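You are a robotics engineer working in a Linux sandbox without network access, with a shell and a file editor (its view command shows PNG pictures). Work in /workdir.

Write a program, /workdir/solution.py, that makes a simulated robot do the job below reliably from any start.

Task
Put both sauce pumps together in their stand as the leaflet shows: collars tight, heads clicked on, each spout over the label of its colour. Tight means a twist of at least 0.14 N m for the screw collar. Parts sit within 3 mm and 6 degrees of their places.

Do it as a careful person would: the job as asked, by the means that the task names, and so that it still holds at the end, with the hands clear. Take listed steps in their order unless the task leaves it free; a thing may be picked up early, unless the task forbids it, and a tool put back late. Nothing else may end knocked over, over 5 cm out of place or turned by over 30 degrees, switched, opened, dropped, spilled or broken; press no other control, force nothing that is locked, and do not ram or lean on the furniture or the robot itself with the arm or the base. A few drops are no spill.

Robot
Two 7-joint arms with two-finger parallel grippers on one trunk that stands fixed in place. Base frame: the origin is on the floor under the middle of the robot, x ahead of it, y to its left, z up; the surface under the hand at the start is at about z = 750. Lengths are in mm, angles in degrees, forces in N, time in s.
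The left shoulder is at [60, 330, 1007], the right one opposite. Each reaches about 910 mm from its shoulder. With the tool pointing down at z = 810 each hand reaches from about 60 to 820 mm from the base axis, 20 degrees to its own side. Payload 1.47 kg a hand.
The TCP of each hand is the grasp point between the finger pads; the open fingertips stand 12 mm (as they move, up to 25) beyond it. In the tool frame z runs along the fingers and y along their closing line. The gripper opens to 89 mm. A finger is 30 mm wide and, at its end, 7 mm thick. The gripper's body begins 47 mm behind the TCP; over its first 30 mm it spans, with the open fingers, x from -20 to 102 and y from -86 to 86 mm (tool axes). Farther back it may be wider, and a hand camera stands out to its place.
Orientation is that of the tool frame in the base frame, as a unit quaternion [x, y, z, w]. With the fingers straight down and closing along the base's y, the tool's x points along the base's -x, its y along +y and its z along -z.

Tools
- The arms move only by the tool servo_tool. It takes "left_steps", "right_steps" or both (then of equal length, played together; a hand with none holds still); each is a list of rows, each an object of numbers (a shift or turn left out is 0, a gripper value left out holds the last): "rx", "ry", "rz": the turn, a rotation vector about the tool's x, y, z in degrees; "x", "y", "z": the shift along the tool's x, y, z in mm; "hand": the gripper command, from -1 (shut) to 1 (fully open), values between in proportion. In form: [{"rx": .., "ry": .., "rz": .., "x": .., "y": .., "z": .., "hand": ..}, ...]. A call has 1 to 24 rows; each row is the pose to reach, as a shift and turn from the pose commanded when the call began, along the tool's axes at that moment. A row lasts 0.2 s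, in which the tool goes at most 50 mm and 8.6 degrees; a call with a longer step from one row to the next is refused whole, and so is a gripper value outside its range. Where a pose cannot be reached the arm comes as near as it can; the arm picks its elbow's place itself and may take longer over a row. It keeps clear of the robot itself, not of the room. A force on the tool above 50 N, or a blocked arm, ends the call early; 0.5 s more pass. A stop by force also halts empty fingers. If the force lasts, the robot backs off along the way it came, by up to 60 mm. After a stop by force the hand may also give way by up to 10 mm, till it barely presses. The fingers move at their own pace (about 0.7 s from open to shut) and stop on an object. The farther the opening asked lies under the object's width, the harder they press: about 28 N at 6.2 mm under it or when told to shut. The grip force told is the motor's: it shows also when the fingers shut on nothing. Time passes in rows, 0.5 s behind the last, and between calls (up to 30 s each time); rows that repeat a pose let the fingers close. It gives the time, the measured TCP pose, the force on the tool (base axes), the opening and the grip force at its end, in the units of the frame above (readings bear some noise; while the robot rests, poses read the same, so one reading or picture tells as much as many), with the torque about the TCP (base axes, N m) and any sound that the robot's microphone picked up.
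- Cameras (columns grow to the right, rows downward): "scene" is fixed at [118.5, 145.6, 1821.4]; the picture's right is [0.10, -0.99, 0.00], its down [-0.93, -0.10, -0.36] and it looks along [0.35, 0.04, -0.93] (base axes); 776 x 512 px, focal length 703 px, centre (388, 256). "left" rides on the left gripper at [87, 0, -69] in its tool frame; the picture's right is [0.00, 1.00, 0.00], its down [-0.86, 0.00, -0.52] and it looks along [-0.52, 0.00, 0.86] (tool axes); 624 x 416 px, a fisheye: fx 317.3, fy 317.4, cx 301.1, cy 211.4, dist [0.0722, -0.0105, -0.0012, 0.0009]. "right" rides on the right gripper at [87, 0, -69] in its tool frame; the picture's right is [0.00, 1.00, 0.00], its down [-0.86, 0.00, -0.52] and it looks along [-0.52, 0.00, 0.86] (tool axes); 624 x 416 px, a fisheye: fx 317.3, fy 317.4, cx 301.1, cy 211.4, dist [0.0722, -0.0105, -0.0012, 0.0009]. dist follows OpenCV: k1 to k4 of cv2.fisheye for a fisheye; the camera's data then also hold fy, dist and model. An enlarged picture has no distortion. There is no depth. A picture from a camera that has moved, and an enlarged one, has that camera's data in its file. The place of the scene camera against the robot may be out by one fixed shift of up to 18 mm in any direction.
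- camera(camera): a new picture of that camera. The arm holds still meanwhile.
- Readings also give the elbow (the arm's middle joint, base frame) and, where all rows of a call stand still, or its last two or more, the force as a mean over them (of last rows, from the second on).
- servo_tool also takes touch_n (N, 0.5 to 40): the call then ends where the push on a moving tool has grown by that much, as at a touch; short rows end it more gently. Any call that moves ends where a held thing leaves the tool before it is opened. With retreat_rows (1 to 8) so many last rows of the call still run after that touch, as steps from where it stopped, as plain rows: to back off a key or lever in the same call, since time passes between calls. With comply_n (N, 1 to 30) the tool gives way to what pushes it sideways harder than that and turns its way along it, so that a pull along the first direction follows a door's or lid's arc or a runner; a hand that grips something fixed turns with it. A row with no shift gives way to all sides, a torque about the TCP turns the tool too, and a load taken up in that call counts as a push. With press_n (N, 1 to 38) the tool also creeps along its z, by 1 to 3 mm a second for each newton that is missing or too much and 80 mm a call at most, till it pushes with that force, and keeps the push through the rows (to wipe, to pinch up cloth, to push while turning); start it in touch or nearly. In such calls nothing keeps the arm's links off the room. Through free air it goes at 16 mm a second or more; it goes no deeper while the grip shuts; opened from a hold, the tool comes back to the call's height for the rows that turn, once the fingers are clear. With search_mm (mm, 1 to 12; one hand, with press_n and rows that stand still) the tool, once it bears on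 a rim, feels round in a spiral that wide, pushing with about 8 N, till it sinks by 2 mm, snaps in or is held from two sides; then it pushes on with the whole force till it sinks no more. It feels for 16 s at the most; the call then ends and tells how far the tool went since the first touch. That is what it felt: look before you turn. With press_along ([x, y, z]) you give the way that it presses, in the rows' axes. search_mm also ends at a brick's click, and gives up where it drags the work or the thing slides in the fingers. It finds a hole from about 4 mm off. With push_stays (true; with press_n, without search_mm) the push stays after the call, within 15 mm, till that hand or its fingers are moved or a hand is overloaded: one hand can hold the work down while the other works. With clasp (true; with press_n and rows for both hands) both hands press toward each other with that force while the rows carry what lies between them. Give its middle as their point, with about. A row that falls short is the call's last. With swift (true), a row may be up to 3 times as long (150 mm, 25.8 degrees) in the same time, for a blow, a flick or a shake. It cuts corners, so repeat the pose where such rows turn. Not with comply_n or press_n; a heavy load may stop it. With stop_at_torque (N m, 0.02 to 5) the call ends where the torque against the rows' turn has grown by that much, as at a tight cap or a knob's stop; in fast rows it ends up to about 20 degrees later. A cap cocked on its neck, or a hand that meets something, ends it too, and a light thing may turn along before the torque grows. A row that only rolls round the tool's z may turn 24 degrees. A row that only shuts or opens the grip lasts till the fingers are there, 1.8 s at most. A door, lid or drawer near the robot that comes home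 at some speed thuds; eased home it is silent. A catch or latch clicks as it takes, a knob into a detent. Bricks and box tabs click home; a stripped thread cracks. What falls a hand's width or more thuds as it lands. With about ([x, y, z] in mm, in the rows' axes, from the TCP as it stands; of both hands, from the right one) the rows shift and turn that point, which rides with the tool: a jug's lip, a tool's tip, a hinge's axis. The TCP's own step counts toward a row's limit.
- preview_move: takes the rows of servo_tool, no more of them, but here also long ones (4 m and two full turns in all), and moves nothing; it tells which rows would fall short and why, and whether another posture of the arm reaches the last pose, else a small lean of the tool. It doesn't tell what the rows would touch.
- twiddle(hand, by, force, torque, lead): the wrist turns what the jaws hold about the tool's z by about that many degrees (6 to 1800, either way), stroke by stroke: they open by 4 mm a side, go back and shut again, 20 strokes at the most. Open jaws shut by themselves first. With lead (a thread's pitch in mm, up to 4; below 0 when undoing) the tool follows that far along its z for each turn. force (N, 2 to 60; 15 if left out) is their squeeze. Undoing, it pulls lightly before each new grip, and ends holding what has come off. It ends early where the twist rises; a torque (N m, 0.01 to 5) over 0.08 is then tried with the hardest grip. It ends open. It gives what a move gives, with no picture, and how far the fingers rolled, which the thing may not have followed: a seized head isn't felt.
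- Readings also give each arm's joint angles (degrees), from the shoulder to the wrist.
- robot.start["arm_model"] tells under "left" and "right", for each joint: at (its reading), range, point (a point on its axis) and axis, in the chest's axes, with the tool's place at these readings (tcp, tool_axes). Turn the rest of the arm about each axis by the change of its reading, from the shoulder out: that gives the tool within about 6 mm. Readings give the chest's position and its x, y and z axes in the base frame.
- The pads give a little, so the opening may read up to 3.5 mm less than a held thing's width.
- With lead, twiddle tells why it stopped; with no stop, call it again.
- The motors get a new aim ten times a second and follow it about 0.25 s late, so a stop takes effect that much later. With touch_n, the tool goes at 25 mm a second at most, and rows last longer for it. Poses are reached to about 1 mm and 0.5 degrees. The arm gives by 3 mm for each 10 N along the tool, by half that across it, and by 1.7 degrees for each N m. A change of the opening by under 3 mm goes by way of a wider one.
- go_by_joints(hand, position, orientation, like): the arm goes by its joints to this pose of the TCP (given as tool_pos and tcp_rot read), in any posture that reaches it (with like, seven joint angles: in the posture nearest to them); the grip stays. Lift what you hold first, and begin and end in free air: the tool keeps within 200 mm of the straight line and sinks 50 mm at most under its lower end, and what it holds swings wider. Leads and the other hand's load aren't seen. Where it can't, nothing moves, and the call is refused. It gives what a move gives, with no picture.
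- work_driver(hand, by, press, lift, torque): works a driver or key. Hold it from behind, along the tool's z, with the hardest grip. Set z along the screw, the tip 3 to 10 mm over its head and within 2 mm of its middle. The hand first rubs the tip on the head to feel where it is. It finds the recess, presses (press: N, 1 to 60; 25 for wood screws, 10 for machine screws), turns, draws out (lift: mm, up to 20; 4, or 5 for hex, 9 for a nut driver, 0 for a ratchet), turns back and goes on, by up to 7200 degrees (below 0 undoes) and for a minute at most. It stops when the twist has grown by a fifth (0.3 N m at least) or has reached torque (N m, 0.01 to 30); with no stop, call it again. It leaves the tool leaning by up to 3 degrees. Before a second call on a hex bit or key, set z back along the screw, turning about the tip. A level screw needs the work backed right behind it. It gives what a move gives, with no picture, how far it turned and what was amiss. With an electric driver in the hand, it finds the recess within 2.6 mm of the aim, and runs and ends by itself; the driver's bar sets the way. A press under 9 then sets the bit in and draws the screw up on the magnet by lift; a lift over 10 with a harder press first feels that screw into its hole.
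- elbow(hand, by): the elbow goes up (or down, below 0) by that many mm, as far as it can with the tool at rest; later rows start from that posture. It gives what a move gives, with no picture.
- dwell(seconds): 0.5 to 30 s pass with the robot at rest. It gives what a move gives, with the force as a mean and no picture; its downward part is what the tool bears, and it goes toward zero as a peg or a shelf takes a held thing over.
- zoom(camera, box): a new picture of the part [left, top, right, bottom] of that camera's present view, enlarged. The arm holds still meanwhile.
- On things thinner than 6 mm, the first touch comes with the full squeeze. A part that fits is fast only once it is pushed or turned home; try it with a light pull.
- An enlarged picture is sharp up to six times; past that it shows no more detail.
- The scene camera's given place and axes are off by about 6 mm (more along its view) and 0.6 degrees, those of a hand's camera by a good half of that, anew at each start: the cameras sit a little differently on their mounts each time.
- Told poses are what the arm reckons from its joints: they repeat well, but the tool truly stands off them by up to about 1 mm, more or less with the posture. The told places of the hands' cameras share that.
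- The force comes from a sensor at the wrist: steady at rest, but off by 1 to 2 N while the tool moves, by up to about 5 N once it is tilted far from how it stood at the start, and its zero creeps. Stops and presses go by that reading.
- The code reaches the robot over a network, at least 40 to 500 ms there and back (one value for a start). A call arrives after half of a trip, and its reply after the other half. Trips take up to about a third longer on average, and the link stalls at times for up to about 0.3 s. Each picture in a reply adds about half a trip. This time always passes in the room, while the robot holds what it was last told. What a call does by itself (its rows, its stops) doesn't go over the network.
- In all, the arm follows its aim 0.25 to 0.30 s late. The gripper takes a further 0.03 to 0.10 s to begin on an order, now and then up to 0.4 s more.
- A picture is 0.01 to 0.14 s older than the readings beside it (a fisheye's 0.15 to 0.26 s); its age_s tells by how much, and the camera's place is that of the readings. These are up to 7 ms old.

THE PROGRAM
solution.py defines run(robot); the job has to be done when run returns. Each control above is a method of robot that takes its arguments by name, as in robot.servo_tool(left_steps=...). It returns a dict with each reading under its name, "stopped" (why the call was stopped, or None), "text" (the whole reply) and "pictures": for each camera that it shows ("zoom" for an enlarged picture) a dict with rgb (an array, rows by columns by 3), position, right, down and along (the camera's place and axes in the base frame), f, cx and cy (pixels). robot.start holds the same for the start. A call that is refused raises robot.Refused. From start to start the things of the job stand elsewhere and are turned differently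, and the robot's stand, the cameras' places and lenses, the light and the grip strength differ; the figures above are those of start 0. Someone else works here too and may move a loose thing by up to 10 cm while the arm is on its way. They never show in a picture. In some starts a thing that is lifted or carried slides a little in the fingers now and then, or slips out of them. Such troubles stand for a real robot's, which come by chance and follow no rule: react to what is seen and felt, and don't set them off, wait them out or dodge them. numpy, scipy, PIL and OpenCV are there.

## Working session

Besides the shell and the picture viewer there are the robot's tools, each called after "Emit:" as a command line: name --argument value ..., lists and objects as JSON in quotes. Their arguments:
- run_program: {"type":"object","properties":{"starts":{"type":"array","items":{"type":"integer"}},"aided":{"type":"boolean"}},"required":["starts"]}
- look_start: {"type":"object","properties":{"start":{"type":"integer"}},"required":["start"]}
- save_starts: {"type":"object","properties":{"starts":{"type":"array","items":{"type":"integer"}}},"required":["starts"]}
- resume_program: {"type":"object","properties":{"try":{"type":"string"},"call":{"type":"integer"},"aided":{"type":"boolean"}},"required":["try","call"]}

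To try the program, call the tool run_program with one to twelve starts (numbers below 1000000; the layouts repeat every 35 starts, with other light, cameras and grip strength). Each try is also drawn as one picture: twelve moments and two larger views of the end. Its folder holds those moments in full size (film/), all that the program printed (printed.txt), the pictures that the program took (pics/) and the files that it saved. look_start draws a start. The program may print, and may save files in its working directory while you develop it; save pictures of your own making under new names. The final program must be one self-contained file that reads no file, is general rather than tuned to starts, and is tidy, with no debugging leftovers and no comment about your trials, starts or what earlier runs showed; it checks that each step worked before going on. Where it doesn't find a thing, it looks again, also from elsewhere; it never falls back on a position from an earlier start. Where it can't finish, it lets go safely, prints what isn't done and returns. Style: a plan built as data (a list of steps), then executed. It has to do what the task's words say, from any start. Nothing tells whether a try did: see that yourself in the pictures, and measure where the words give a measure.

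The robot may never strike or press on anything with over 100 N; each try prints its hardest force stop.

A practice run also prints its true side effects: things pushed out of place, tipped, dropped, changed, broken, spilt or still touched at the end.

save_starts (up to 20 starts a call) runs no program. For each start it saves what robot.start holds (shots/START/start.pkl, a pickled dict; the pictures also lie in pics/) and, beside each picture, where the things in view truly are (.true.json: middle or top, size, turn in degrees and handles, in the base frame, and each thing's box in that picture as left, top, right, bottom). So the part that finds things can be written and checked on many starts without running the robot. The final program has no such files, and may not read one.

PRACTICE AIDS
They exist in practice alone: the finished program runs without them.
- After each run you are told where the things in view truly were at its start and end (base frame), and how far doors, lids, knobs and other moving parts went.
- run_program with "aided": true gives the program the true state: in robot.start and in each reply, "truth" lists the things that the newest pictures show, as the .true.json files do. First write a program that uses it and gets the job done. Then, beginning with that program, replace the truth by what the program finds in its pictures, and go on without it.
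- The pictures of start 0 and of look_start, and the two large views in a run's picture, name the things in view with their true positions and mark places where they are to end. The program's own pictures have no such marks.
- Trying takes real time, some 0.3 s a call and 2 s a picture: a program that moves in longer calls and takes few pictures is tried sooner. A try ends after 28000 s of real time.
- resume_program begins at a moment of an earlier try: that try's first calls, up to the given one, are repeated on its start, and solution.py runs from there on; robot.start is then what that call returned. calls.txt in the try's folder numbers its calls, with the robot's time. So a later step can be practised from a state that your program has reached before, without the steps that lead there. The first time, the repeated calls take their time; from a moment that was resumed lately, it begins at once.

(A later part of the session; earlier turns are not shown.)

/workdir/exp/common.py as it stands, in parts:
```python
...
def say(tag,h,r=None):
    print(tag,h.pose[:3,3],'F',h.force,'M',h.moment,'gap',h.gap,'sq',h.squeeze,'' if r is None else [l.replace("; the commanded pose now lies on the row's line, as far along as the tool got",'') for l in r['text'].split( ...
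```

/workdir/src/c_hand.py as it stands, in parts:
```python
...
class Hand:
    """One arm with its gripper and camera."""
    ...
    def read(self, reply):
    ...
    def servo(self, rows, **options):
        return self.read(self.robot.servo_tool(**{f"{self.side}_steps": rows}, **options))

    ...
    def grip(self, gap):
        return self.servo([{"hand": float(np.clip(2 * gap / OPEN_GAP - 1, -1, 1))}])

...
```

Emit:
run_program --starts '[2]' --aided true

```text
start 2: the program ran to its end; ended at 375 s after 225 calls; force stops 0; side effects: sp collar green is still touched; picture: runs/011_start2/film.png
truly, at the start (base frame, mm): pump stand middle [656.0, 205.0, 774.0], turned -97.0 degrees; sauce jar middle [729.0, 576.0, 800.0], turned -52.0 degrees; jar lid middle [598.0, 541.0, 767.0], turned 105.0 degrees; pump barrel middle [590.0, -63.0, 811.0], turned -28.0 degrees; valve ball middle [476.0, -155.0, 757.0], turned 75.0 degrees; pump spring middle [514.0, 74.0, 781.0], turned -9.0 degrees; pump plunger middle [538.0, 173.0, 784.0], turned -105.0 degrees; sauce jar middle [703.0, 465.0, 802.0], turned -86.0 degrees; jar lid middle [593.0, 436.0, 767.0], turned -77.0 degrees; pump barrel middle [783.0, -350.0, 766.0], turned 5.0 degrees; valve ball middle [764.0, -81.0, 757.0], turned -24.0 degrees; pump spring middle [646.0, 56.0, 781.0], turned -100.0 degrees; pump plunger middle [655.0, -284.0, 758.0], turned 176.0 degrees; screw collar middle [784.0, 190.0, 758.0], turned 81.0 degrees; red pump head middle [571.0, -318.0, 762.0], turned 55.0 degrees; screw collar middle [472.0, -83.0, 762.0], turned 120.0 degrees
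truly, at the end (base frame, mm): pump stand middle [656.0, 205.0, 774.0], turned -97.0 degrees; sauce jar middle [729.0, 576.0, 800.0], turned -52.0 degrees; jar lid middle [598.0, 541.0, 767.0], turned 105.0 degrees; pump barrel middle [661.0, 251.0, 819.0], turned -97.0 degrees; valve ball middle [661.0, 251.0, 775.0], turned -83.0 degrees; pump spring middle [662.0, 251.0, 806.0], turned -12.0 degrees; pump plunger middle [661.0, 251.0, 871.0], turned 159.0 degrees; sauce jar middle [662.0, 251.0, 802.0], turned -97.0 degrees; jar lid middle [662.0, 251.0, 849.0], turned -97.0 degrees; pump barrel middle [783.0, -350.0, 766.0], turned 5.0 degrees; valve ball middle [764.0, -81.0, 757.0], turned -24.0 degrees; pump spring middle [646.0, 56.0, 781.0], turned -100.0 degrees; pump plunger middle [655.0, -284.0, 758.0], turned 176.0 degrees; screw collar middle [784.0, 190.0, 758.0], turned 81.0 degrees; red pump head middle [530.0, 127.0, 762.0], turned 0.0 degrees; screw collar middle [661.0, 251.0, 875.0], turned -82.0 degrees
nged by as much as was asked']
   foot at 766.1327012159876
open [663.  250.6 885.9] F [ 0.5 -0.6 -0.2] M [ 0.11  0.07 -0.01] gap 41.2 sq 0.0 []
grip [ 476.4 -154.7  782.5] F [0.7 0.1 2.2] M [ 0.03  0.11 -0.01] gap 12.3 sq 15.6 
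lift [ 475.6 -156.   998.8] F [ 0.6 -0.3 -0.2] M [ 0.05  0.08 -0.01] gap 12.3 sq 14.9 []
ball [661.3 251.  897.4] F [ 0.4 -0.5 -0.2] M [0.07 0.05 0.  ] gap 5.1 sq 0.1 []
   foot at 870.4728279788745
open [661.4 251.1 897.7] F [ 0.6 -0.4 -0.2] M [0.05 0.07 0.  ] gap 28.3 sq 0.0 []
grip [513.8  74.3 823. ] F [ 0.8 -0.4 -0.2] M [0.06 0.11 0.  ] gap 18.8 sq 23.7 
lift [514.2  73.2 999.7] F [ 0.5 -0.2 -0.3] M [0.02 0.07 0.  ] gap 18.8 sq 23.9 []
spring [661.8 250.5 897.8] F [ 0.6 -0.2 -0.5] M [0.02 0.1  0.01] gap 18.4 sq 23.7 []
   foot at 824.8432728246489
open [661.8 250.5 897.6] F [ 0.8 -0.1 -0.2] M [0.01 0.12 0.  ] gap 32.5 sq 0.0 []
grip [537.7 173.3 826.4] F [ 0.5 -0.3 -0.3] M [0.03 0.08 0.01] gap 10.1 sq 21.3 
lift [537.4 173.6 999.6] F [ 0.9 -0.4 -0.8] M [0.05 0.14 0.01] gap 10.1 sq 21.3 []
plunger [662.1 250.6 913.7] F [ 1.1 -0.3  0.1] M [0.02 0.06 0.01] gap 10.1 sq 21.2 ['stopped in row 2 (left hand): the force on the tool changed by as much as was asked']
   foot at 836.8784469778699
open [662.  250.6 913.7] F [ 0.8 -0.3 -0.2] M [0.03 0.12 0.01] gap 23.6 sq 0.0 []
grip [ 552.  -304.6  784.8] F [-0.5 -0.2  0.1] M [ 0.03 -0.07 -0.01] gap 32.9 sq 18.9 
lift [ 552.  -305.  1000.3] F [-0.5 -0.3 -0.4] M [ 0.02 -0.1   0.  ] gap 32.9 sq 19.7 []
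relay [530.3 149.9 784.3] F [-1.2 -1.   3.7] M [ 0.   -0.05  0.  ] gap 32.9 sq 19.4 []
   foot at 749.8676216785057
open [530.3 149.8 782.4] F [-0.3  0.   0.4] M [ 0.01 -0.05  0.  ] gap 47.7 sq 0.1 []
grip [473.2 -83.  781.6] F [0.9 0.5 4.2] M [ 0.14 -0.04  0.  ] gap 38.8 sq 19.4 
lift [470.9 -82.8 997.2] F [ 0.4 -0.8  0.2] M [0.1  0.06 0.  ] gap 38.4 sq 23.7 []
level [499.6 280.6 780.9] F [ 0.3 -0.6 -0.5] M [0.07 0.03 0.01] gap 38.4 sq 23.0 ['stopped in row 1 (left hand): the force on the tool changed by as much as was asked']
   foot at 751.8753165180817
open [499.8 280.6 780.9] F [ 0.3 -0.4 -0.2] M [0.04 0.05 0.01] gap 52.4 sq 0.1 []
grip [500.1 280.  778.3] F [ 0.2 -0.4 -0.3] M [0.05 0.02 0.  ] gap 36.9 sq 19.1 
lift [499.5 279.8 999.9] F [ 0.4 -0.4 -0.6] M [0.05 0.06 0.  ] gap 36.9 sq 18.8 []
collar [661.  250.7 895.5] F [ 0.7 -0.1  0.2] M [0.01 0.04 0.  ] gap 36.9 sq 19.1 ['stopped in row 3 (left hand): the force on the tool changed by as much as was asked']
   foot at 867.4753165180817
```

```bash
cd /workdir && ls -la . src exp runs && cat src/a_geom.py src/b_kin.py
```

```text
.:
total 100
drwxr-xr-x  9 agent agent  4096 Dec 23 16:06 .
drwxr-xr-x 22 root  root   4096 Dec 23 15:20 ..
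-rw-r--r--  1 agent agent   398 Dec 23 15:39 build.py
-rw-r--r--  1 agent agent   235 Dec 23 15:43 dev.py
drwxr-xr-x  2 agent agent  4096 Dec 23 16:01 exp
-rw-r--r--  1 agent agent   568 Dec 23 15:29 mont.py
-rw-r--r--  1 agent agent   597 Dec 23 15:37 ortho0.py
drwxr-xr-x  2 agent agent  4096 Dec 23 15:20 pics
drwxr-xr-x 13 agent agent  4096 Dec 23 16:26 runs
drwxr-xr-x 37 agent agent  4096 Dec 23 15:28 shots
-rw-r--r--  1 agent agent   429 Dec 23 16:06 showrec.py
-rw-r--r--  1 agent agent 14964 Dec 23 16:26 solution.py
drwxr-xr-x  2 agent agent  4096 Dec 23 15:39 src
drwxr-xr-x  3 agent agent  4096 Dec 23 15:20 start0
-rw-r--r--  1 agent agent  4716 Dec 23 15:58 t_cal.py
-rw-r--r--  1 agent agent  1020 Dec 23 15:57 t_m2.py
-rw-r--r--  1 agent agent  1590 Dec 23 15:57 t_meas.py
-rw-r--r--  1 agent agent   294 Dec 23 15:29 truth.py
drwxr-xr-x  2 agent agent  4096 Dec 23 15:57 v

exp:
total 24
drwxr-xr-x 2 agent agent 4096 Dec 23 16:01 .
drwxr-xr-x 9 agent agent 4096 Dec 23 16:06 ..
-rw-r--r-- 1 agent agent 2185 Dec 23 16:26 asm1.py
-rw-r--r-- 1 agent agent 1829 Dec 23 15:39 collect.py
-rw-r--r-- 1 agent agent 1650 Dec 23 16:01 common.py
-rw-r--r-- 1 agent agent 2755 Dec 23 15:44 show.py

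runs:
total 52
drwxr-xr-x 13 agent agent 4096 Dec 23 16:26 .
drwxr-xr-x  9 agent agent 4096 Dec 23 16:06 ..
drwxr-xr-x  3 agent agent 4096 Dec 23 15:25 002_start1
drwxr-xr-x  4 agent agent 4096 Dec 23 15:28 004_start1
drwxr-xr-x  4 agent agent 4096 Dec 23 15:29 005_start1
drwxr-xr-x  4 agent agent 4096 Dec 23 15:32 006_start2
drwxr-xr-x  4 agent agent 4096 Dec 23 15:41 007_start14
drwxr-xr-x  4 agent agent 4096 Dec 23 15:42 007_start2
drwxr-xr-x  4 agent agent 4096 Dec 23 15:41 007_start20
drwxr-xr-x  4 agent agent 4096 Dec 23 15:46 008_start2
drwxr-xr-x  4 agent agent 4096 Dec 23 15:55 009_start2
drwxr-xr-x  4 agent agent 4096 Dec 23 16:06 010_start2
drwxr-xr-x  4 agent agent 4096 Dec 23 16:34 011_start2

src:
total 28
drwxr-xr-x 2 agent agent 4096 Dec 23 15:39 .
drwxr-xr-x 9 agent agent 4096 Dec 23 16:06 ..
-rw-r--r-- 1 agent agent 2302 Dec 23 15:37 a_geom.py
-rw-r--r-- 1 agent agent 4125 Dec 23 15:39 b_kin.py
-rw-r--r-- 1 agent agent 4698 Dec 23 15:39 c_hand.py
import itertools
import math
from dataclasses import dataclass, field

import cv2
import numpy as np
from scipy import ndimage, optimize
from scipy.spatial.transform import Rotation

# ---------------------------------------------------------------- geometry
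# Lengths are in mm and angles in degrees.  A pose is a 4 x 4 matrix.

X, Y, Z = np.eye(3)


def unit(v):
    v = np.asarray(v, float)
    return v / np.maximum(np.linalg.norm(v, axis=-1, keepdims=True), 1e-12)


def pose(turn=None, place=(0, 0, 0)):
    out = np.eye(4)
    if turn is not None:
        out[:3, :3] = turn
    out[:3, 3] = place
    return out


def shift(x=0.0, y=0.0, z=0.0):
    return pose(None, (x, y, z))


def spin(axis, degrees):
    return pose(Rotation.from_rotvec(unit(axis) * degrees, degrees=True).as_matrix())


def nudge(six):
    """The pose made of a shift and a rotation vector."""
    return pose(Rotation.from_rotvec(six[3:], degrees=True).as_matrix(), six[:3])


def inverse(frame):
    turn = frame[:3, :3].T
    return pose(turn, -turn @ frame[:3, 3])


def carry(frame, points):
    return np.asarray(points, float) @ frame[:3, :3].T + frame[:3, 3]


def moved(frame, by):
    """The pose shifted along the base's axes."""
    return shift(*by) @ frame


def turn_of(frame):
    return Rotation.from_matrix(frame[:3, :3]).as_rotvec(degrees=True)


def angle(a, b):
    return math.degrees(math.acos(np.clip(unit(a) @ unit(b), -1, 1)))


def yaw_of(frame):
    return math.degrees(math.atan2(frame[1, 0], frame[0, 0]))


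def heading(degrees):
    return np.array([math.cos(math.radians(degrees)), math.sin(math.radians(degrees)), 0.0])


def wrap(degrees, period=360.0):
    return (degrees + period / 2) % period - period / 2


def bend(source, target):
    """The least rotation that takes one direction to another."""
    axis = np.cross(unit(source), unit(target))
    if np.linalg.norm(axis) < 1e-9:
        axis = np.cross(source, X if abs(unit(source)[0]) < 0.9 else Y)
    return spin(axis, angle(source, target))


def upright(x, y, z, yaw=0.0):
    return shift(x, y, z) @ spin(Z, yaw)


def tool_pose(place, yaw, pitch=0.0):
    """Fingers down, the camera's side toward `yaw`, the fingers swung toward that side by `pitch`."""
    return upright(*place, yaw) @ spin(X, 180) @ spin(Y, pitch)


# ---------------------------------------------------------------- arm kinematics

class Chain:
    """One arm's joints, for many postures at once."""

    def __init__(self, model, chest):
        self.at = np.array(model["at"], float)
        self.low, self.high = np.array(model["range"], float).T
        self.points = carry(chest, model["point"])
        self.axes = unit(np.array(model["axis"], float) @ chest[:3, :3].T)
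        turn = Rotation.from_matrix(np.array(model["tool_axes"], float).T).as_matrix()
        self.tool = chest @ pose(turn, model["tcp"])
        self.shoulder = self.points[0]
        self.cross = np.array([np.cross(np.eye(3), a) for a in self.axes])

    def forward(self, joints):
        """The tool's poses, and each joint's place and axis."""
        turns = np.radians(np.atleast_2d(joints) - self.at)
        count = len(turns)
        turn, place = np.tile(np.eye(3), (count, 1, 1)), np.zeros((count, 3))
        points, axes = np.empty((count, 7, 3)), np.empty((count, 7, 3))
        for j, cross in enumerate(self.cross):
            points[:, j], axes[:, j] = turn @ self.points[j] + place, turn @ self.axes[j]
            sin, cos = np.sin(turns[:, j, None, None]), np.cos(turns[:, j, None, None])
            turn = turn @ (np.eye(3) + sin * cross + (1 - cos) * (cross @ cross))
            place = points[:, j] - turn @ self.points[j]
        frames = np.tile(np.eye(4), (count, 1, 1))
        frames[:, :3, :3], frames[:, :3, 3] = turn, place
        return frames @ self.tool, points, axes

    def plain_postures(self, targets):
        """Elbow up, the arm in the upright plane through the target, the wrist rolled to suit."""
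        joints = np.tile([0.0, 15, 0, 100, 0, 80, 0], (len(targets), 1))
        ahead = self.forward(joints[0])[0][0, :3, 3] - self.shoulder
        wrist = targets[:, :3, 3] - 200 * targets[:, :3, 2] - self.shoulder
        swing = np.degrees(np.arctan2(wrist[:, 1], wrist[:, 0]) - math.atan2(ahead[1], ahead[0]))
        joints[:, 0] = wrap(swing) * np.sign(self.axes[0, 2])
        tools, _, axes = self.forward(joints)
        rest = tools[:, :3, :3].transpose(0, 2, 1) @ targets[:, :3, :3]
        roll = np.degrees(np.arctan2(rest[:, 1, 0] - rest[:, 0, 1], rest[:, 0, 0] + rest[:, 1, 1]))
        joints[:, 6] = roll * np.sign(np.sum(axes[:, 6] * tools[:, :3, 2], axis=1))
        return joints

    def solve(self, targets, seeds=None, rounds=30):
        """Joint angles for the poses, and whether each is reached with room to spare."""
        targets = np.asarray(targets).reshape(-1, 4, 4)
        joints = self.plain_postures(targets) if seeds is None else np.array(seeds, float).reshape(-1, 7)
        low, high = self.low + JOINT_MARGIN, self.high - JOINT_MARGIN
        low[3] = ELBOW_LEAST
        for k in range(rounds + 1):
            joints = np.clip(joints, low, high)
            tools, points, axes = self.forward(joints)
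            miss = targets[:, :3, :3] @ tools[:, :3, :3].transpose(0, 2, 1)
            error = np.hstack([(targets[:, :3, 3] - tools[:, :3, 3]) / 300, Rotation.from_matrix(miss).as_rotvec()])
            if k == rounds:
                break
            jacobian = np.concatenate([np.cross(axes, tools[:, None, :3, 3] - points) / 300, axes], axis=2)
            freedom = np.clip(np.minimum(joints - low, high - joints) / 6, 0.02, 1)
            pull = np.zeros_like(joints)
            if k < rounds - 6:
                pull[:, 2] = -0.3 * np.radians(joints[:, 2])
                pull[:, 6] = -np.radians(joints[:, 6] - np.clip(joints[:, 6], low[6] + 10, high[6] - 10))
            weighted = jacobian * freedom[:, :, None]
            normal = jacobian.transpose(0, 2, 1) @ weighted + 2e-4 * np.eye(6)
            wanted = error - np.einsum("nji,nj->ni", jacobian, pull)
            step = pull + (weighted @ np.linalg.solve(normal, wanted[:, :, None]))[:, :, 0]
            joints = joints + np.degrees(step / np.maximum(1, np.abs(step).max(axis=1, keepdims=True) / 0.35))
        reached = np.abs(error).max(axis=1) < 2e-3
        return joints, reached


JOINT_MARGIN = 12.0
ELBOW_LEAST = 34.0
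```

```bash
cd /workdir && cat src/c_hand.py exp/common.py exp/asm1.py build.py dev.py; head -c 5000 runs/011_start2/printed.txt
```

```text
# ---------------------------------------------------------------- pictures and hands

TABLE = 750.0
MAT = 758.0
OPEN_GAP = 88.7
MOUNT = pose(np.array([[0, 1, 0], [-0.8559, 0, -0.5171], [-0.5171, 0, 0.8559]]).T, (86.6, 0, -69.5))


class Trouble(Exception):
    """A step did not work."""


class Lens:
    """What is known of a hand's camera beyond its told place."""

    def __init__(self, data):
        self.matrix = np.array([[data["f"], 0, data["cx"]], [0, data["fy"], data["cy"]], [0, 0, 1]])
        self.dist = np.array(data["dist"], float)
        self.size = data["rgb"].shape[1::-1]
        self.offset = np.eye(4)

    def box(self, centre, half):
        """The fisheye's box that gives a zoom round a direction (both as tangents)."""
        corners = np.array([[[centre[0] + a * half, centre[1] + b * half] for a in (-1, 1) for b in (-0.6, 0.6)]])
        pixels = cv2.fisheye.distortPoints(corners, self.matrix, self.dist)[0]
        low = np.clip(pixels.min(axis=0), 0, np.array(self.size) - 24)
        high = np.clip(pixels.max(axis=0), low + 24, self.size)
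        return [int(round(v)) for v in (*low, *high)]


class View:
    """An enlarged picture with its camera."""

    def __init__(self, data, lens, tool, gap):
        self.rgb = np.ascontiguousarray(data["rgb"])
        turn = Rotation.from_matrix(np.array([data["right"], data["down"], data["along"]]).T).as_matrix()
        self.told = pose(turn, data["position"])
        self.matrix = np.array([[data["f"], 0, data["cx"] - 0.5], [0, data["f"], data["cy"] - 0.5], [0, 0, 1]])
        self.lens, self.tool, self.gap = lens, tool, gap

    @property
    def frame(self):
        return self.told @ self.lens.offset

    @property
    def eye(self):
        return self.frame[:3, 3]

    def project(self, points):
        """Pixels and depths of points in the base frame."""
        local = carry(inverse(self.frame), points) @ self.matrix.T
        return local[..., :2] / np.maximum(local[..., 2:], 1e-6), local[..., 2]


class Hand:
    """One arm with its gripper and camera."""

    def __init__(self, robot, side):
        start = robot.start
        self.robot, self.side = robot, side
        chest = pose(np.array(start["chest axes"], float).T, start["chest position"])
        self.chain = Chain(start["arm_model"][side], chest)
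        self.lens = Lens(start["pictures"][side])
        self.read(start)

    def read(self, reply):
        def value(name):
            return np.array(reply[f"{self.side}_{name}"], float)

        self.pose = pose(Rotation.from_quat(value("tcp_rot")).as_matrix(), value("tool_pos"))
        self.joints, self.force, self.moment = value("joint angles"), value("contact_force"), value("moment")
        self.gap, self.squeeze = float(value("finger_gap")), float(value("grip_force"))
        return reply

    def jump(self, target, joints):
        """Go by the joints."""
        self.read(self.robot.go_by_joints(
            hand=self.side, position=[float(v) for v in target[:3, 3]],
            orientation=[float(v) for v in Rotation.from_matrix(target[:3, :3]).as_quat()],
            like=[float(v) for v in joints]))

    def servo(self, rows, **options):
        return self.read(self.robot.servo_tool(**{f"{self.side}_steps": rows}, **options))

    def rows_to(self, target, pace=30.0, turn_pace=6.0):
        step = inverse(self.pose) @ target
        way, turn = step[:3, 3], turn_of(step)
        count = math.ceil(max(np.linalg.norm(way) / pace, np.linalg.norm(turn) / turn_pace, 1))
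        names = ("x", "y", "z", "rx", "ry", "rz")
        return [dict(zip(names, (float(v) * k / count for v in (*way, *turn)))) for k in range(1, count + 1)]

    def glide(self, target, pace=30.0, **options):
        """Go in a straight line."""
        while True:
            rows = self.rows_to(target, pace)
            reply = self.servo(rows[:24], **options)
            if len(rows) <= 24 or reply["stopped"]:
                return reply

    def grip(self, gap):
        return self.servo([{"hand": float(np.clip(2 * gap / OPEN_GAP - 1, -1, 1))}])

    def zoom(self, centre, half):
        reply = self.robot.zoom(camera=self.side, box=self.lens.box(centre, half))
        return View(reply["pictures"]["zoom"], self.lens, self.pose, self.gap)

    def look_at(self, points, margin=0.0):
        """An enlarged picture that takes in the points."""
        local = carry(inverse(self.pose @ MOUNT @ self.lens.offset), points).reshape(-1, 3)
        tangents = local[:, :2] / local[:, 2:]
        low, high = tangents.min(axis=0), tangents.max(axis=0)
        return self.zoom((low + high) / 2, max((high - low).max() / 2 + margin / local[:, 2].min(), 0.16))
import pickle,time
np.set_printoptions(precision=2,suppress=True,linewidth=200)
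def tip(gap): return 12+math.sqrt(55**2-(gap/2-8.9)**2)-42.04
REC=[]
def keep(tag,h,v,**k):
    REC.append(dict(tag=tag,side=h.side,rgb=v.rgb,told=v.told,matrix=v.matrix,tool=v.tool,gap=v.gap,joints=h.joints,**k))
def save(): pickle.dump(REC,open('views.pkl','wb'))
def settle(h,s=0.5): return h.read(h.robot.dwell(seconds=s))
def go(h,T):
    q,ok=h.chain.solve(T)
    if not ok[0]: return False
    try: hop(h,T,q[0],2)
    except h.robot.Refused as e:
        print('refused',T[:3,3],q[0],e); return False
    settle(h); return True
def hop(h,T,q,depth):
    try: h.jump(T,q)
    except h.robot.Refused:
        print('  split',h.joints,q)
        if not depth: raise
        m=(h.joints+q)/2; Tm=h.chain.forward(m)[0][0]
        if Tm[2,3]<950: raise
        hop(h,Tm,m,depth-1); hop(h,T,q,depth-1)
def park(h):
    sg=1 if h.side=='left' else -1
    go(h,tool_pose(h.chain.shoulder+330*heading(sg*55)+[0,0,130],sg*55-sg*90))
def camera_at(h,eye,target):
    z=unit(np.array(target,float)-eye); out=[]
    for roll in (0,30,-30,60,-60,90,-90,180):
        x=unit(np.cross(-Z,z)); C=pose(np.array([x,np.cross(z,x),z]).T,eye)@spin(Z,roll)
        if go(h,C@inverse(MOUNT)): return True
    print('no camera pose',eye); return False
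def say(tag,h,r=None):
    print(tag,h.pose[:3,3],'F',h.force,'M',h.moment,'gap',h.gap,'sq',h.squeeze,'' if r is None else [l.replace("; the commanded pose now lies on the row's line, as far along as the tool got",'') for l in r['text'].split('\n') if not l.startswith(('left_','right_','chest','left joints','right joints','clock'))])
def run(robot):
  try:
    H={s:Hand(robot,s) for s in ('left','right')}
    L,R=H['left'],H['right']
    for h in H.values():
        T=h.pose.copy(); T[2,3]=1120
        rows=h.rows_to(T); rows[0]['hand']=-1
        h.servo(rows)
    for h in H.values(): park(h)
    S=upright(656.2,205,750,-97.2); P=carry(S,[-46,0,0])[:2]
    def exact(h,T):
        h.glide(T); settle(h); h.glide(T); settle(h)
    def pick(h,p,yaw,w,ground,up):
        z=ground+up+tip(w)
        go(h,tool_pose((*p,1000),yaw)); h.grip(w+20)
        T=tool_pose((*p,z),yaw)
        exact(h,moved(T,(0,0,20))); r=h.glide(T,touch_n=6)
        r=h.grip(w-8); say('grip',h)
        r=h.glide(tool_pose((*p,1000),yaw)); say('lift',h,r); settle(h)
        if h.gap<w-3:
            r=robot.camera(camera=h.side); t=min(r['truth'],key=lambda t:np.linalg.norm(np.array(t['centre'][:2])-p)); print(t)
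            pick(h,t['centre'][:2],wrap(t['yaw']+90,180),w,ground,up)
    def put(h,name,p,yaw,w,up,z0,z1,force=4,opening=14):
        go(h,tool_pose((*p,1000),yaw)); 
        exact(h,tool_pose((*p,z0+up+tip(w)),yaw)); keep('hover '+name,h,h.look_at([[*p,z0+10]],60))
        r=h.glide(tool_pose((*p,z1+up+tip(w)),yaw),touch_n=force); say(name,h,r); print('   foot at',h.pose[2,3]-up-tip(w))
        if opening:
            r=h.grip(w+opening); say('open',h,r); h.glide(tool_pose((*p,990),yaw)); settle(h); keep('done '+name,h,h.look_at([[*p,850]],50))
    pick(L,(703.4,465.3),4,52,758,70); put(L,'jar',P,-7.2,52,70,808,748)
    pick(L,(593,436),13,54,758,7); put(L,'lid',P,-7.2,54,7,856,835)
    pick(L,(590,-63),62,27,758,95); put(L,'barrel',P,-7.2,27,95,866,758)
    pick(L,(476,-155),90,14,750,2); put(L,'ball',P,-7.2,14,2,884,871)
    pick(L,(514,74),-20,19,750,48); put(L,'spring',P,-7.2,19,48,882,825)
    pick(L,(538,173),90,10,750,52); put(L,'plunger',P,-7.2,10,52,882,826)
    park(L)
    pick(R,(571+23*math.cos(math.radians(145)),-318+23*math.sin(math.radians(145))),-35,33,750,10); put(R,'relay',(530,150),-90,33,10,765,748)
    park(R)
    pick(L,(472,-83),100,38,750,5); put(L,'level',(500,280),0,38,5,765,746); pick(L,(500,280),0,38,750,4); put(L,'collar',P,-97,38,4,925,848,opening=0)
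  finally: save()
import sys,glob,os
# usage: build.py [letters] [extra files...]  -> solution.py
args=sys.argv[1:]
upto=args[0] if args else 'z'
txt=''.join(open(f).read() for f in sorted(glob.glob('/workdir/src/*.py')) if os.path.basename(f)[0]<=upto)
for f in args[1:]: txt+='\n\n'+open(f).read()
open('/workdir/solution.py','w').write(txt)
compile(txt,'solution.py','exec'); print(len(txt.splitlines()),'lines')
import glob,os
def load(upto='z'):
    g={'__name__':'__main__'}
    for f in sorted(glob.glob('/workdir/src/*.py')):
        if os.path.basename(f)[0]<=upto: exec(compile(open(f).read(),f,'exec'),g)
    g.pop('__name__')
    return g
grip [703.7 465.8 850.8] F [ 0.2 -0.5  2.2] M [0.03 0.08 0.  ] gap 52.1 sq 23.7 
lift [703.5 465.1 999.6] F [ 0.2 -0.5 -0.8] M [0.05 0.05 0.  ] gap 52.1 sq 23.4 []
jar [662.4 250.8 855.4] F [ 0.1 -0.2  0.5] M [ 0.   -0.05  0.  ] gap 52.1 sq 24.5 ['stopped in row 2 (left hand): the force on the tool changed by as much as was asked']
   foot at 763.1658189925466
open [662.1 250.8 855.3] F [ 0.  -0.1  0. ] M [ 0.    0.01 -0.01] gap 66.3 sq 0.0 []
grip [592.4 435.8 786.8] F [ 0.2 -0.2  0.1] M [0.02 0.03 0.01] gap 54.0 sq 23.7 
lift [595.4 437.  949.9] F [-0.1 -0.2  3. ] M [ 0.04 -0.01  0.  ] gap 46.4 sq 0.0 ['stopped in row 8 (left hand): the held thing left the tool; the commanded pose is now the measured one']
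{'name': 'jar lid', 'centre': [596.0, 436.0, 767.0], 'size': [54.0, 94.0, 19.0], 'yaw': -76.0, 'tilt': 0, 'foot_top_z': [758.0, 776.0]}
grip [596.4 436.  786.5] F [ 0.1 -0.5  0.1] M [ 0.07  0.02 -0.01] gap 54.0 sq 24.1 
lift [595.4 436.  999.7] F [ 0.  -0.4 -0.7] M [ 0.07 -0.01  0.  ] gap 54.0 sq 23.3 []
lid [662.2 250.7 868.7] F [-0.1 -0.3  0. ] M [0.06 0.04 0.  ] gap 54.0 sq 24.1 ['stopped in row 1 (left hand): the force on the tool changed by as much as was asked']
   foot at 839.8035965819735
open [662.2 250.7 868.7] F [ 0.  -0.5 -0.1] M [ 0.07  0.   -0.01] gap 68.0 sq 0.1 []
grip [590.1 -63.2 877.7] F [ 0.5 -0.2 -0.1] M [ 0.04  0.07 -0.01] gap 26.8 sq 23.8 
lift [589.  -63.  999.9] F [ 0.1 -0.3 -1.2] M [ 0.04  0.02 -0.01] gap 26.8 sq 24.1 []
barrel [663.  250.6 885.9] F [ 0.8 -0.6 -0.3] M [0.09 0.04 0.  ] gap 26.8 sq 23.7 ['stopped in row 4 (left hand): the force on the tool changed by as much as was asked']
   foot at 766.1327012159876
open [663.  250.6 885.9] F [ 0.5 -0.6 -0.2] M [ 0.11  0.07 -0.01] gap 41.2 sq 0.0 []
grip [ 476.4 -154.7  782.5] F [0.7 0.1 2.2] M [ 0.03  0.11 -0.01] gap 12.3 sq 15.6 
lift [ 475.6 -156.   998.8] F [ 0.6 -0.3 -0.2] M [ 0.05  0.08 -0.01] gap 12.3 sq 14.9 []
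ball [661.3 251.  897.4] F [ 0.4 -0.5 -0.2] M [0.07 0.05 0.  ] gap 5.1 sq 0.1 []
   foot at 870.4728279788745
open [661.4 251.1 897.7] F [ 0.6 -0.4 -0.2] M [0.05 0.07 0.  ] gap 28.3 sq 0.0 []
grip [513.8  74.3 823. ] F [ 0.8 -0.4 -0.2] M [0.06 0.11 0.  ] gap 18.8 sq 23.7 
lift [514.2  73.2 999.7] F [ 0.5 -0.2 -0.3] M [0.02 0.07 0.  ] gap 18.8 sq 23.9 []
spring [661.8 250.5 897.8] F [ 0.6 -0.2 -0.5] M [0.02 0.1  0.01] gap 18.4 sq 23.7 []
   foot at 824.8432728246489
open [661.8 250.5 897.6] F [ 0.8 -0.1 -0.2] M [0.01 0.12 0.  ] gap 32.5 sq 0.0 []
grip [537.7 173.3 826.4] F [ 0.5 -0.3 -0.3] M [0.03 0.08 0.01] gap 10.1 sq 21.3 
lift [537.4 173.6 999.6] F [ 0.9 -0.4 -0.8] M [0.05 0.14 0.01] gap 10.1 sq 21.3 []
plunger [662.1 250.6 913.7] F [ 1.1 -0.3  0.1] M [0.02 0.06 0.01] gap 10.1 sq 21.2 ['stopped in row 2 (left hand): the force on the tool changed by as much as was asked']
   foot at 836.8784469778699
open [662.  250.6 913.7] F [ 0.8 -0.3 -0.2] M [0.03 0.12 0.01] gap 23.6 sq 0.0 []
grip [ 552.  -304.6  784.8] F [-0.5 -0.2  0.1] M [ 0.03 -0.07 -0.01] gap 32.9 sq 18.9 
lift [ 552.  -305.  1000.3] F [-0.5 -0.3 -0.4] M [ 0.02 -0.1   0.  ] gap 32.9 sq 19.7 []
relay [530.3 149.9 784.3] F [-1.2 -1.   3.7] M [ 0.   -0.05  0.  ] gap 32.9 sq 19.4 []
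   foot at 749.8676216785057
open [530.3 149.8 782.4] F [-0.3  0.   0.4] M [ 0.01 -0.05  0.  ] gap 47.7 sq 0.1 []
grip [473.2 -83.  781.6] F [0.9 0.5 4.2] M [ 0.14 -0.04  0.  ] gap 38.8 sq 19.4 
lift [470.9 -82.8 997.2] F [ 0.4 -0.8  0.2] M [0.1  0.06 0.  ] gap 38.4 sq 23.7 []
level [499.6 280.6 780.9] F [ 0.3 -0.6 -0.5] M [0.07 0.03 0.01] gap 38.4 sq 23.0 ['stopped in row 1 (left hand): the force on the tool changed by as much as was asked']
   foot at 751.8753165180817
open [499.8 280.6 780.9] F [ 0.3 -0.4 -0.2] M [0.04 0.05 0.01] gap 52.4 sq 0.1 []
grip [500.1 280.  778.3] F [ 0.2 -0.4 -0.3] M [0.05 0.02 0.  ] gap 36.9 sq 19.1 
lift [499.5 279.8 999.9] F [ 0.4 -0.4 -0.6] M [0.05 0.06 0.  ] gap 36.9 sq 18.8 []
collar [661.  250.7 895.5] F [ 0.7 -0.1  0.2] M [0.01 0.04 0.  ] gap 36.9 sq 19.1 ['stopped in row 3 (left hand): the force on the tool changed by as much as was asked']
   foot at 867.4753165180817
```

```bash
cd /workdir && cat > exp/thread1.py <<'EOF'
def run(robot):
  try:
    H={s:Hand(robot,s) for s in ('left','right')} if 'arm_model' in robot.start and 'left' in robot.start.get('pictures',{}) else None
    print(robot.start.keys())
    class Mini(Hand):
        def __init__(s,side): s.robot=robot; s.side=side; s.read(robot.start)
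    L=Mini('left')
    say('start',L); print(L.joints)
    # own rows: press lightly and roll
    for k in range(3):
        rows=[{'rz':12.0*(i+1)} for i in range(5)]
        r=L.servo(rows,press_n=5,stop_at_torque=0.1); say('roll',L,r); print(L.joints[6], r['clock'])
    for k in range(5):
        r=L.read(robot.twiddle(hand='left',by=180,force=20,torque=0.2,lead=3)); say('tw',L,r); print(L.joints[6], r['clock'])
        rr=robot.camera(camera='left')
        print([ (t['name'],t['centre'],t['yaw']) for t in rr['truth'] if 'collar' in t['name']])
  finally: pass
EOF
python3 build.py c exp/common.py exp/thread1.py; tail -5 runs/011_start2/calls.txt
```

```text
334 lines
221 368.4 s dwell
222 369.6 s servo_tool
223 371.0 s dwell
224 371.3 s zoom
225 375.1 s servo_tool
```

Emit:
resume_program --try "011_start2" --call 225 --aided true

```text
start 2: the program ran to its end; ended at 481 s after 13 calls; force stops 0; side effects: none; picture: runs/012_start2/film.png
truly, at the start (base frame, mm): pump stand middle [656.0, 205.0, 774.0], turned -97.0 degrees; sauce jar middle [729.0, 576.0, 800.0], turned -52.0 degrees; jar lid middle [598.0, 541.0, 767.0], turned 105.0 degrees; pump barrel middle [590.0, -63.0, 811.0], turned -28.0 degrees; valve ball middle [476.0, -155.0, 757.0], turned 75.0 degrees; pump spring middle [514.0, 74.0, 781.0], turned -9.0 degrees; pump plunger middle [538.0, 173.0, 784.0], turned -105.0 degrees; sauce jar middle [703.0, 465.0, 802.0], turned -86.0 degrees; jar lid middle [593.0, 436.0, 767.0], turned -77.0 degrees; pump barrel middle [783.0, -350.0, 766.0], turned 5.0 degrees; valve ball middle [764.0, -81.0, 757.0], turned -24.0 degrees; pump spring middle [646.0, 56.0, 781.0], turned -100.0 degrees; pump plunger middle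 [655.0, -284.0, 758.0], turned 176.0 degrees; screw collar middle [784.0, 190.0, 758.0], turned 81.0 degrees; red pump head middle [571.0, -318.0, 762.0], turned 55.0 degrees; screw collar middle [472.0, -83.0, 762.0], turned 120.0 degrees
truly, at the end (base frame, mm): pump stand middle [656.0, 205.0, 774.0], turned -97.0 degrees; sauce jar middle [729.0, 576.0, 800.0], turned -52.0 degrees; jar lid middle [598.0, 541.0, 767.0], turned 105.0 degrees; pump barrel middle [661.0, 251.0, 819.0], turned -101.0 degrees; pump plunger middle [661.0, 251.0, 871.0], turned 154.0 degrees; sauce jar middle [661.0, 251.0, 802.0], turned -98.0 degrees; jar lid middle [661.0, 251.0, 849.0], turned -99.0 degrees; pump barrel middle [783.0, -350.0, 766.0], turned 5.0 degrees; valve ball middle [764.0, -81.0, 757.0], turned -24.0 degrees; pump spring middle [646.0, 56.0, 781.0], turned -100.0 degrees; pump plunger middle [655.0, -284.0, 758.0], turned 176.0 degrees; screw collar middle [784.0, 190.0, 758.0], turned 81.0 degrees; red pump head middle [530.0, 127.0, 762.0], turned 0.0 degrees; screw collar middle [661.0, 251.0, 869.0], turned -22.0 degrees; green pump head middle [726.0, -312.0, 762.0], turned 94.0 degrees; jar drying board middle [628.0, 444.0, 754.0], turned -88.0 degrees
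dict_keys(['stopped', 'text', 'clock', 'left_tool_pos', 'left_tcp_rot', 'left_contact_force', 'left_moment', 'left_finger_gap', 'left_grip_force', 'left_joint angles', 'left_elbow', 'right_tool_pos', 'right_tcp_rot', 'right_contact_force', 'right_moment', 'right_finger_gap', 'right_grip_force', 'right_joint angles', 'right_elbow', "left joints allow a turn about the tool's z of", 'chest position', 'chest axes', 'stopped in row 3 (left hand)', 'truth', 'pictures', 'arm_model'])
start [660.7 250.5 895.6] F [ 0.7 -0.1  0.2] M [0.01 0.04 0.  ] gap 36.9 sq 18.6 
[  6.7  29.9   1.   88.2  -0.5  61.9 -89.4]
roll [661.7 250.  895.1] F [-1.3 -0.2  4.4] M [0.12 0.14 0.04] gap 36.9 sq 18.4 []
-145.4 377.4
roll [661.3 250.7 894.8] F [-1.  -0.1  1.6] M [-0.05  0.01  0.01] gap 36.9 sq 18.9 []
-176.6 379.4
roll [661.3 250.4 894.8] F [-0.3 -0.3  2.2] M [-0.02  0.03  0.  ] gap 36.9 sq 18.9 ['left hand out of reach, approached as far as the arm can: row 1 (row 1: joint 7 at its end (1 is at the shoulder); short by 0.0 mm and 10.0 degrees)']
-176.5 380.5
tw [661.6 250.6 892.8] F [ 0.6 -0.4 -0.1] M [0.04 0.09 0.  ] gap 55.3 sq 0.1 ['fingers rolled: 180.0', 'strokes: 3']
-9.1 406.5
[('screw collar', [784.0, 190.0, 758.0], 81.0), ('screw collar', [662.0, 251.0, 873.0], -22.0)]
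tw [661.9 250.5 892.3] F [ 0.3 -0.2 -0.1] M [0.   0.05 0.01] gap 55.3 sq 0.0 ['fingers rolled: 180.0', 'strokes: 3']
-15.2 424.8
[('screw collar', [784.0, 190.0, 758.0], 81.0), ('screw collar', [662.0, 251.0, 872.0], 158.0)]
tw [661.  250.8 891.6] F [ 0.4 -0.2  0.1] M [0.02 0.06 0.01] gap 55.3 sq 0.1 ['fingers rolled: 180.0', 'strokes: 3']
-20.1 443.4
[('screw collar', [784.0, 190.0, 758.0], 81.0), ('screw collar', [662.0, 251.0, 871.0], -22.0)]
tw [660.9 250.3 890.9] F [ 0.1 -0.2 -0.3] M [0.   0.02 0.02] gap 55.3 sq 0.1 ['fingers rolled: 180.0', 'strokes: 3']
-22.4 461.7
[('screw collar', [784.0, 190.0, 758.0], 81.0), ('screw collar', [661.0, 251.0, 870.0], 158.0)]
tw [660.7 251.2 890.2] F [ 0.1 -0.5 -0.6] M [0.05 0.01 0.02] gap 55.3 sq 0.1 ['fingers rolled: 180.0', 'strokes: 3']
-24.4 480.0
[('screw collar', [784.0, 190.0, 758.0], 81.0), ('screw collar', [661.0, 251.0, 869.0], -22.0)]
```

```bash
cd /workdir && cat > exp/thread2.py <<'EOF'
def run(robot):
  try:
    class Mini(Hand):
        def __init__(s,side): s.robot=robot; s.side=side; s.read(robot.start)
    L=Mini('left')
    say('start',L); print(L.joints)
    for k in range(4):
        r=L.read(robot.twiddle(hand='left',by=720,force=20,torque=0.2,lead=2)); say('tw',L,r); print(L.joints[6], r['clock']); print(r['text'])
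        rr=robot.camera(camera='left')
        print([ (t['name'],t['centre'],t['yaw']) for t in rr['truth'] if 'collar' in t['name'] or 'barrel' in t['name']])
        if r['stopped'] or r['fingers rolled']<700: break
    r=L.grip(20); say('g',L,r)
    for k in range(8):
        r=L.servo([{'rz':3.0},{'rz':3.0},{'rz':3.0}]); say('t',L,r)
    r=L.grip(55)
    rr=robot.camera(camera='left')
    print([ t for t in rr['truth'] if 'collar' in t['name'] or 'barrel' in t['name']])
  finally: pass
EOF
python3 build.py c exp/common.py exp/thread2.py; tail -5 runs/012_start2/calls.txt
```

```text
335 lines
234 443.8 s camera
235 461.7 s twiddle
236 462.1 s camera
237 480.0 s twiddle
238 480.4 s camera
```

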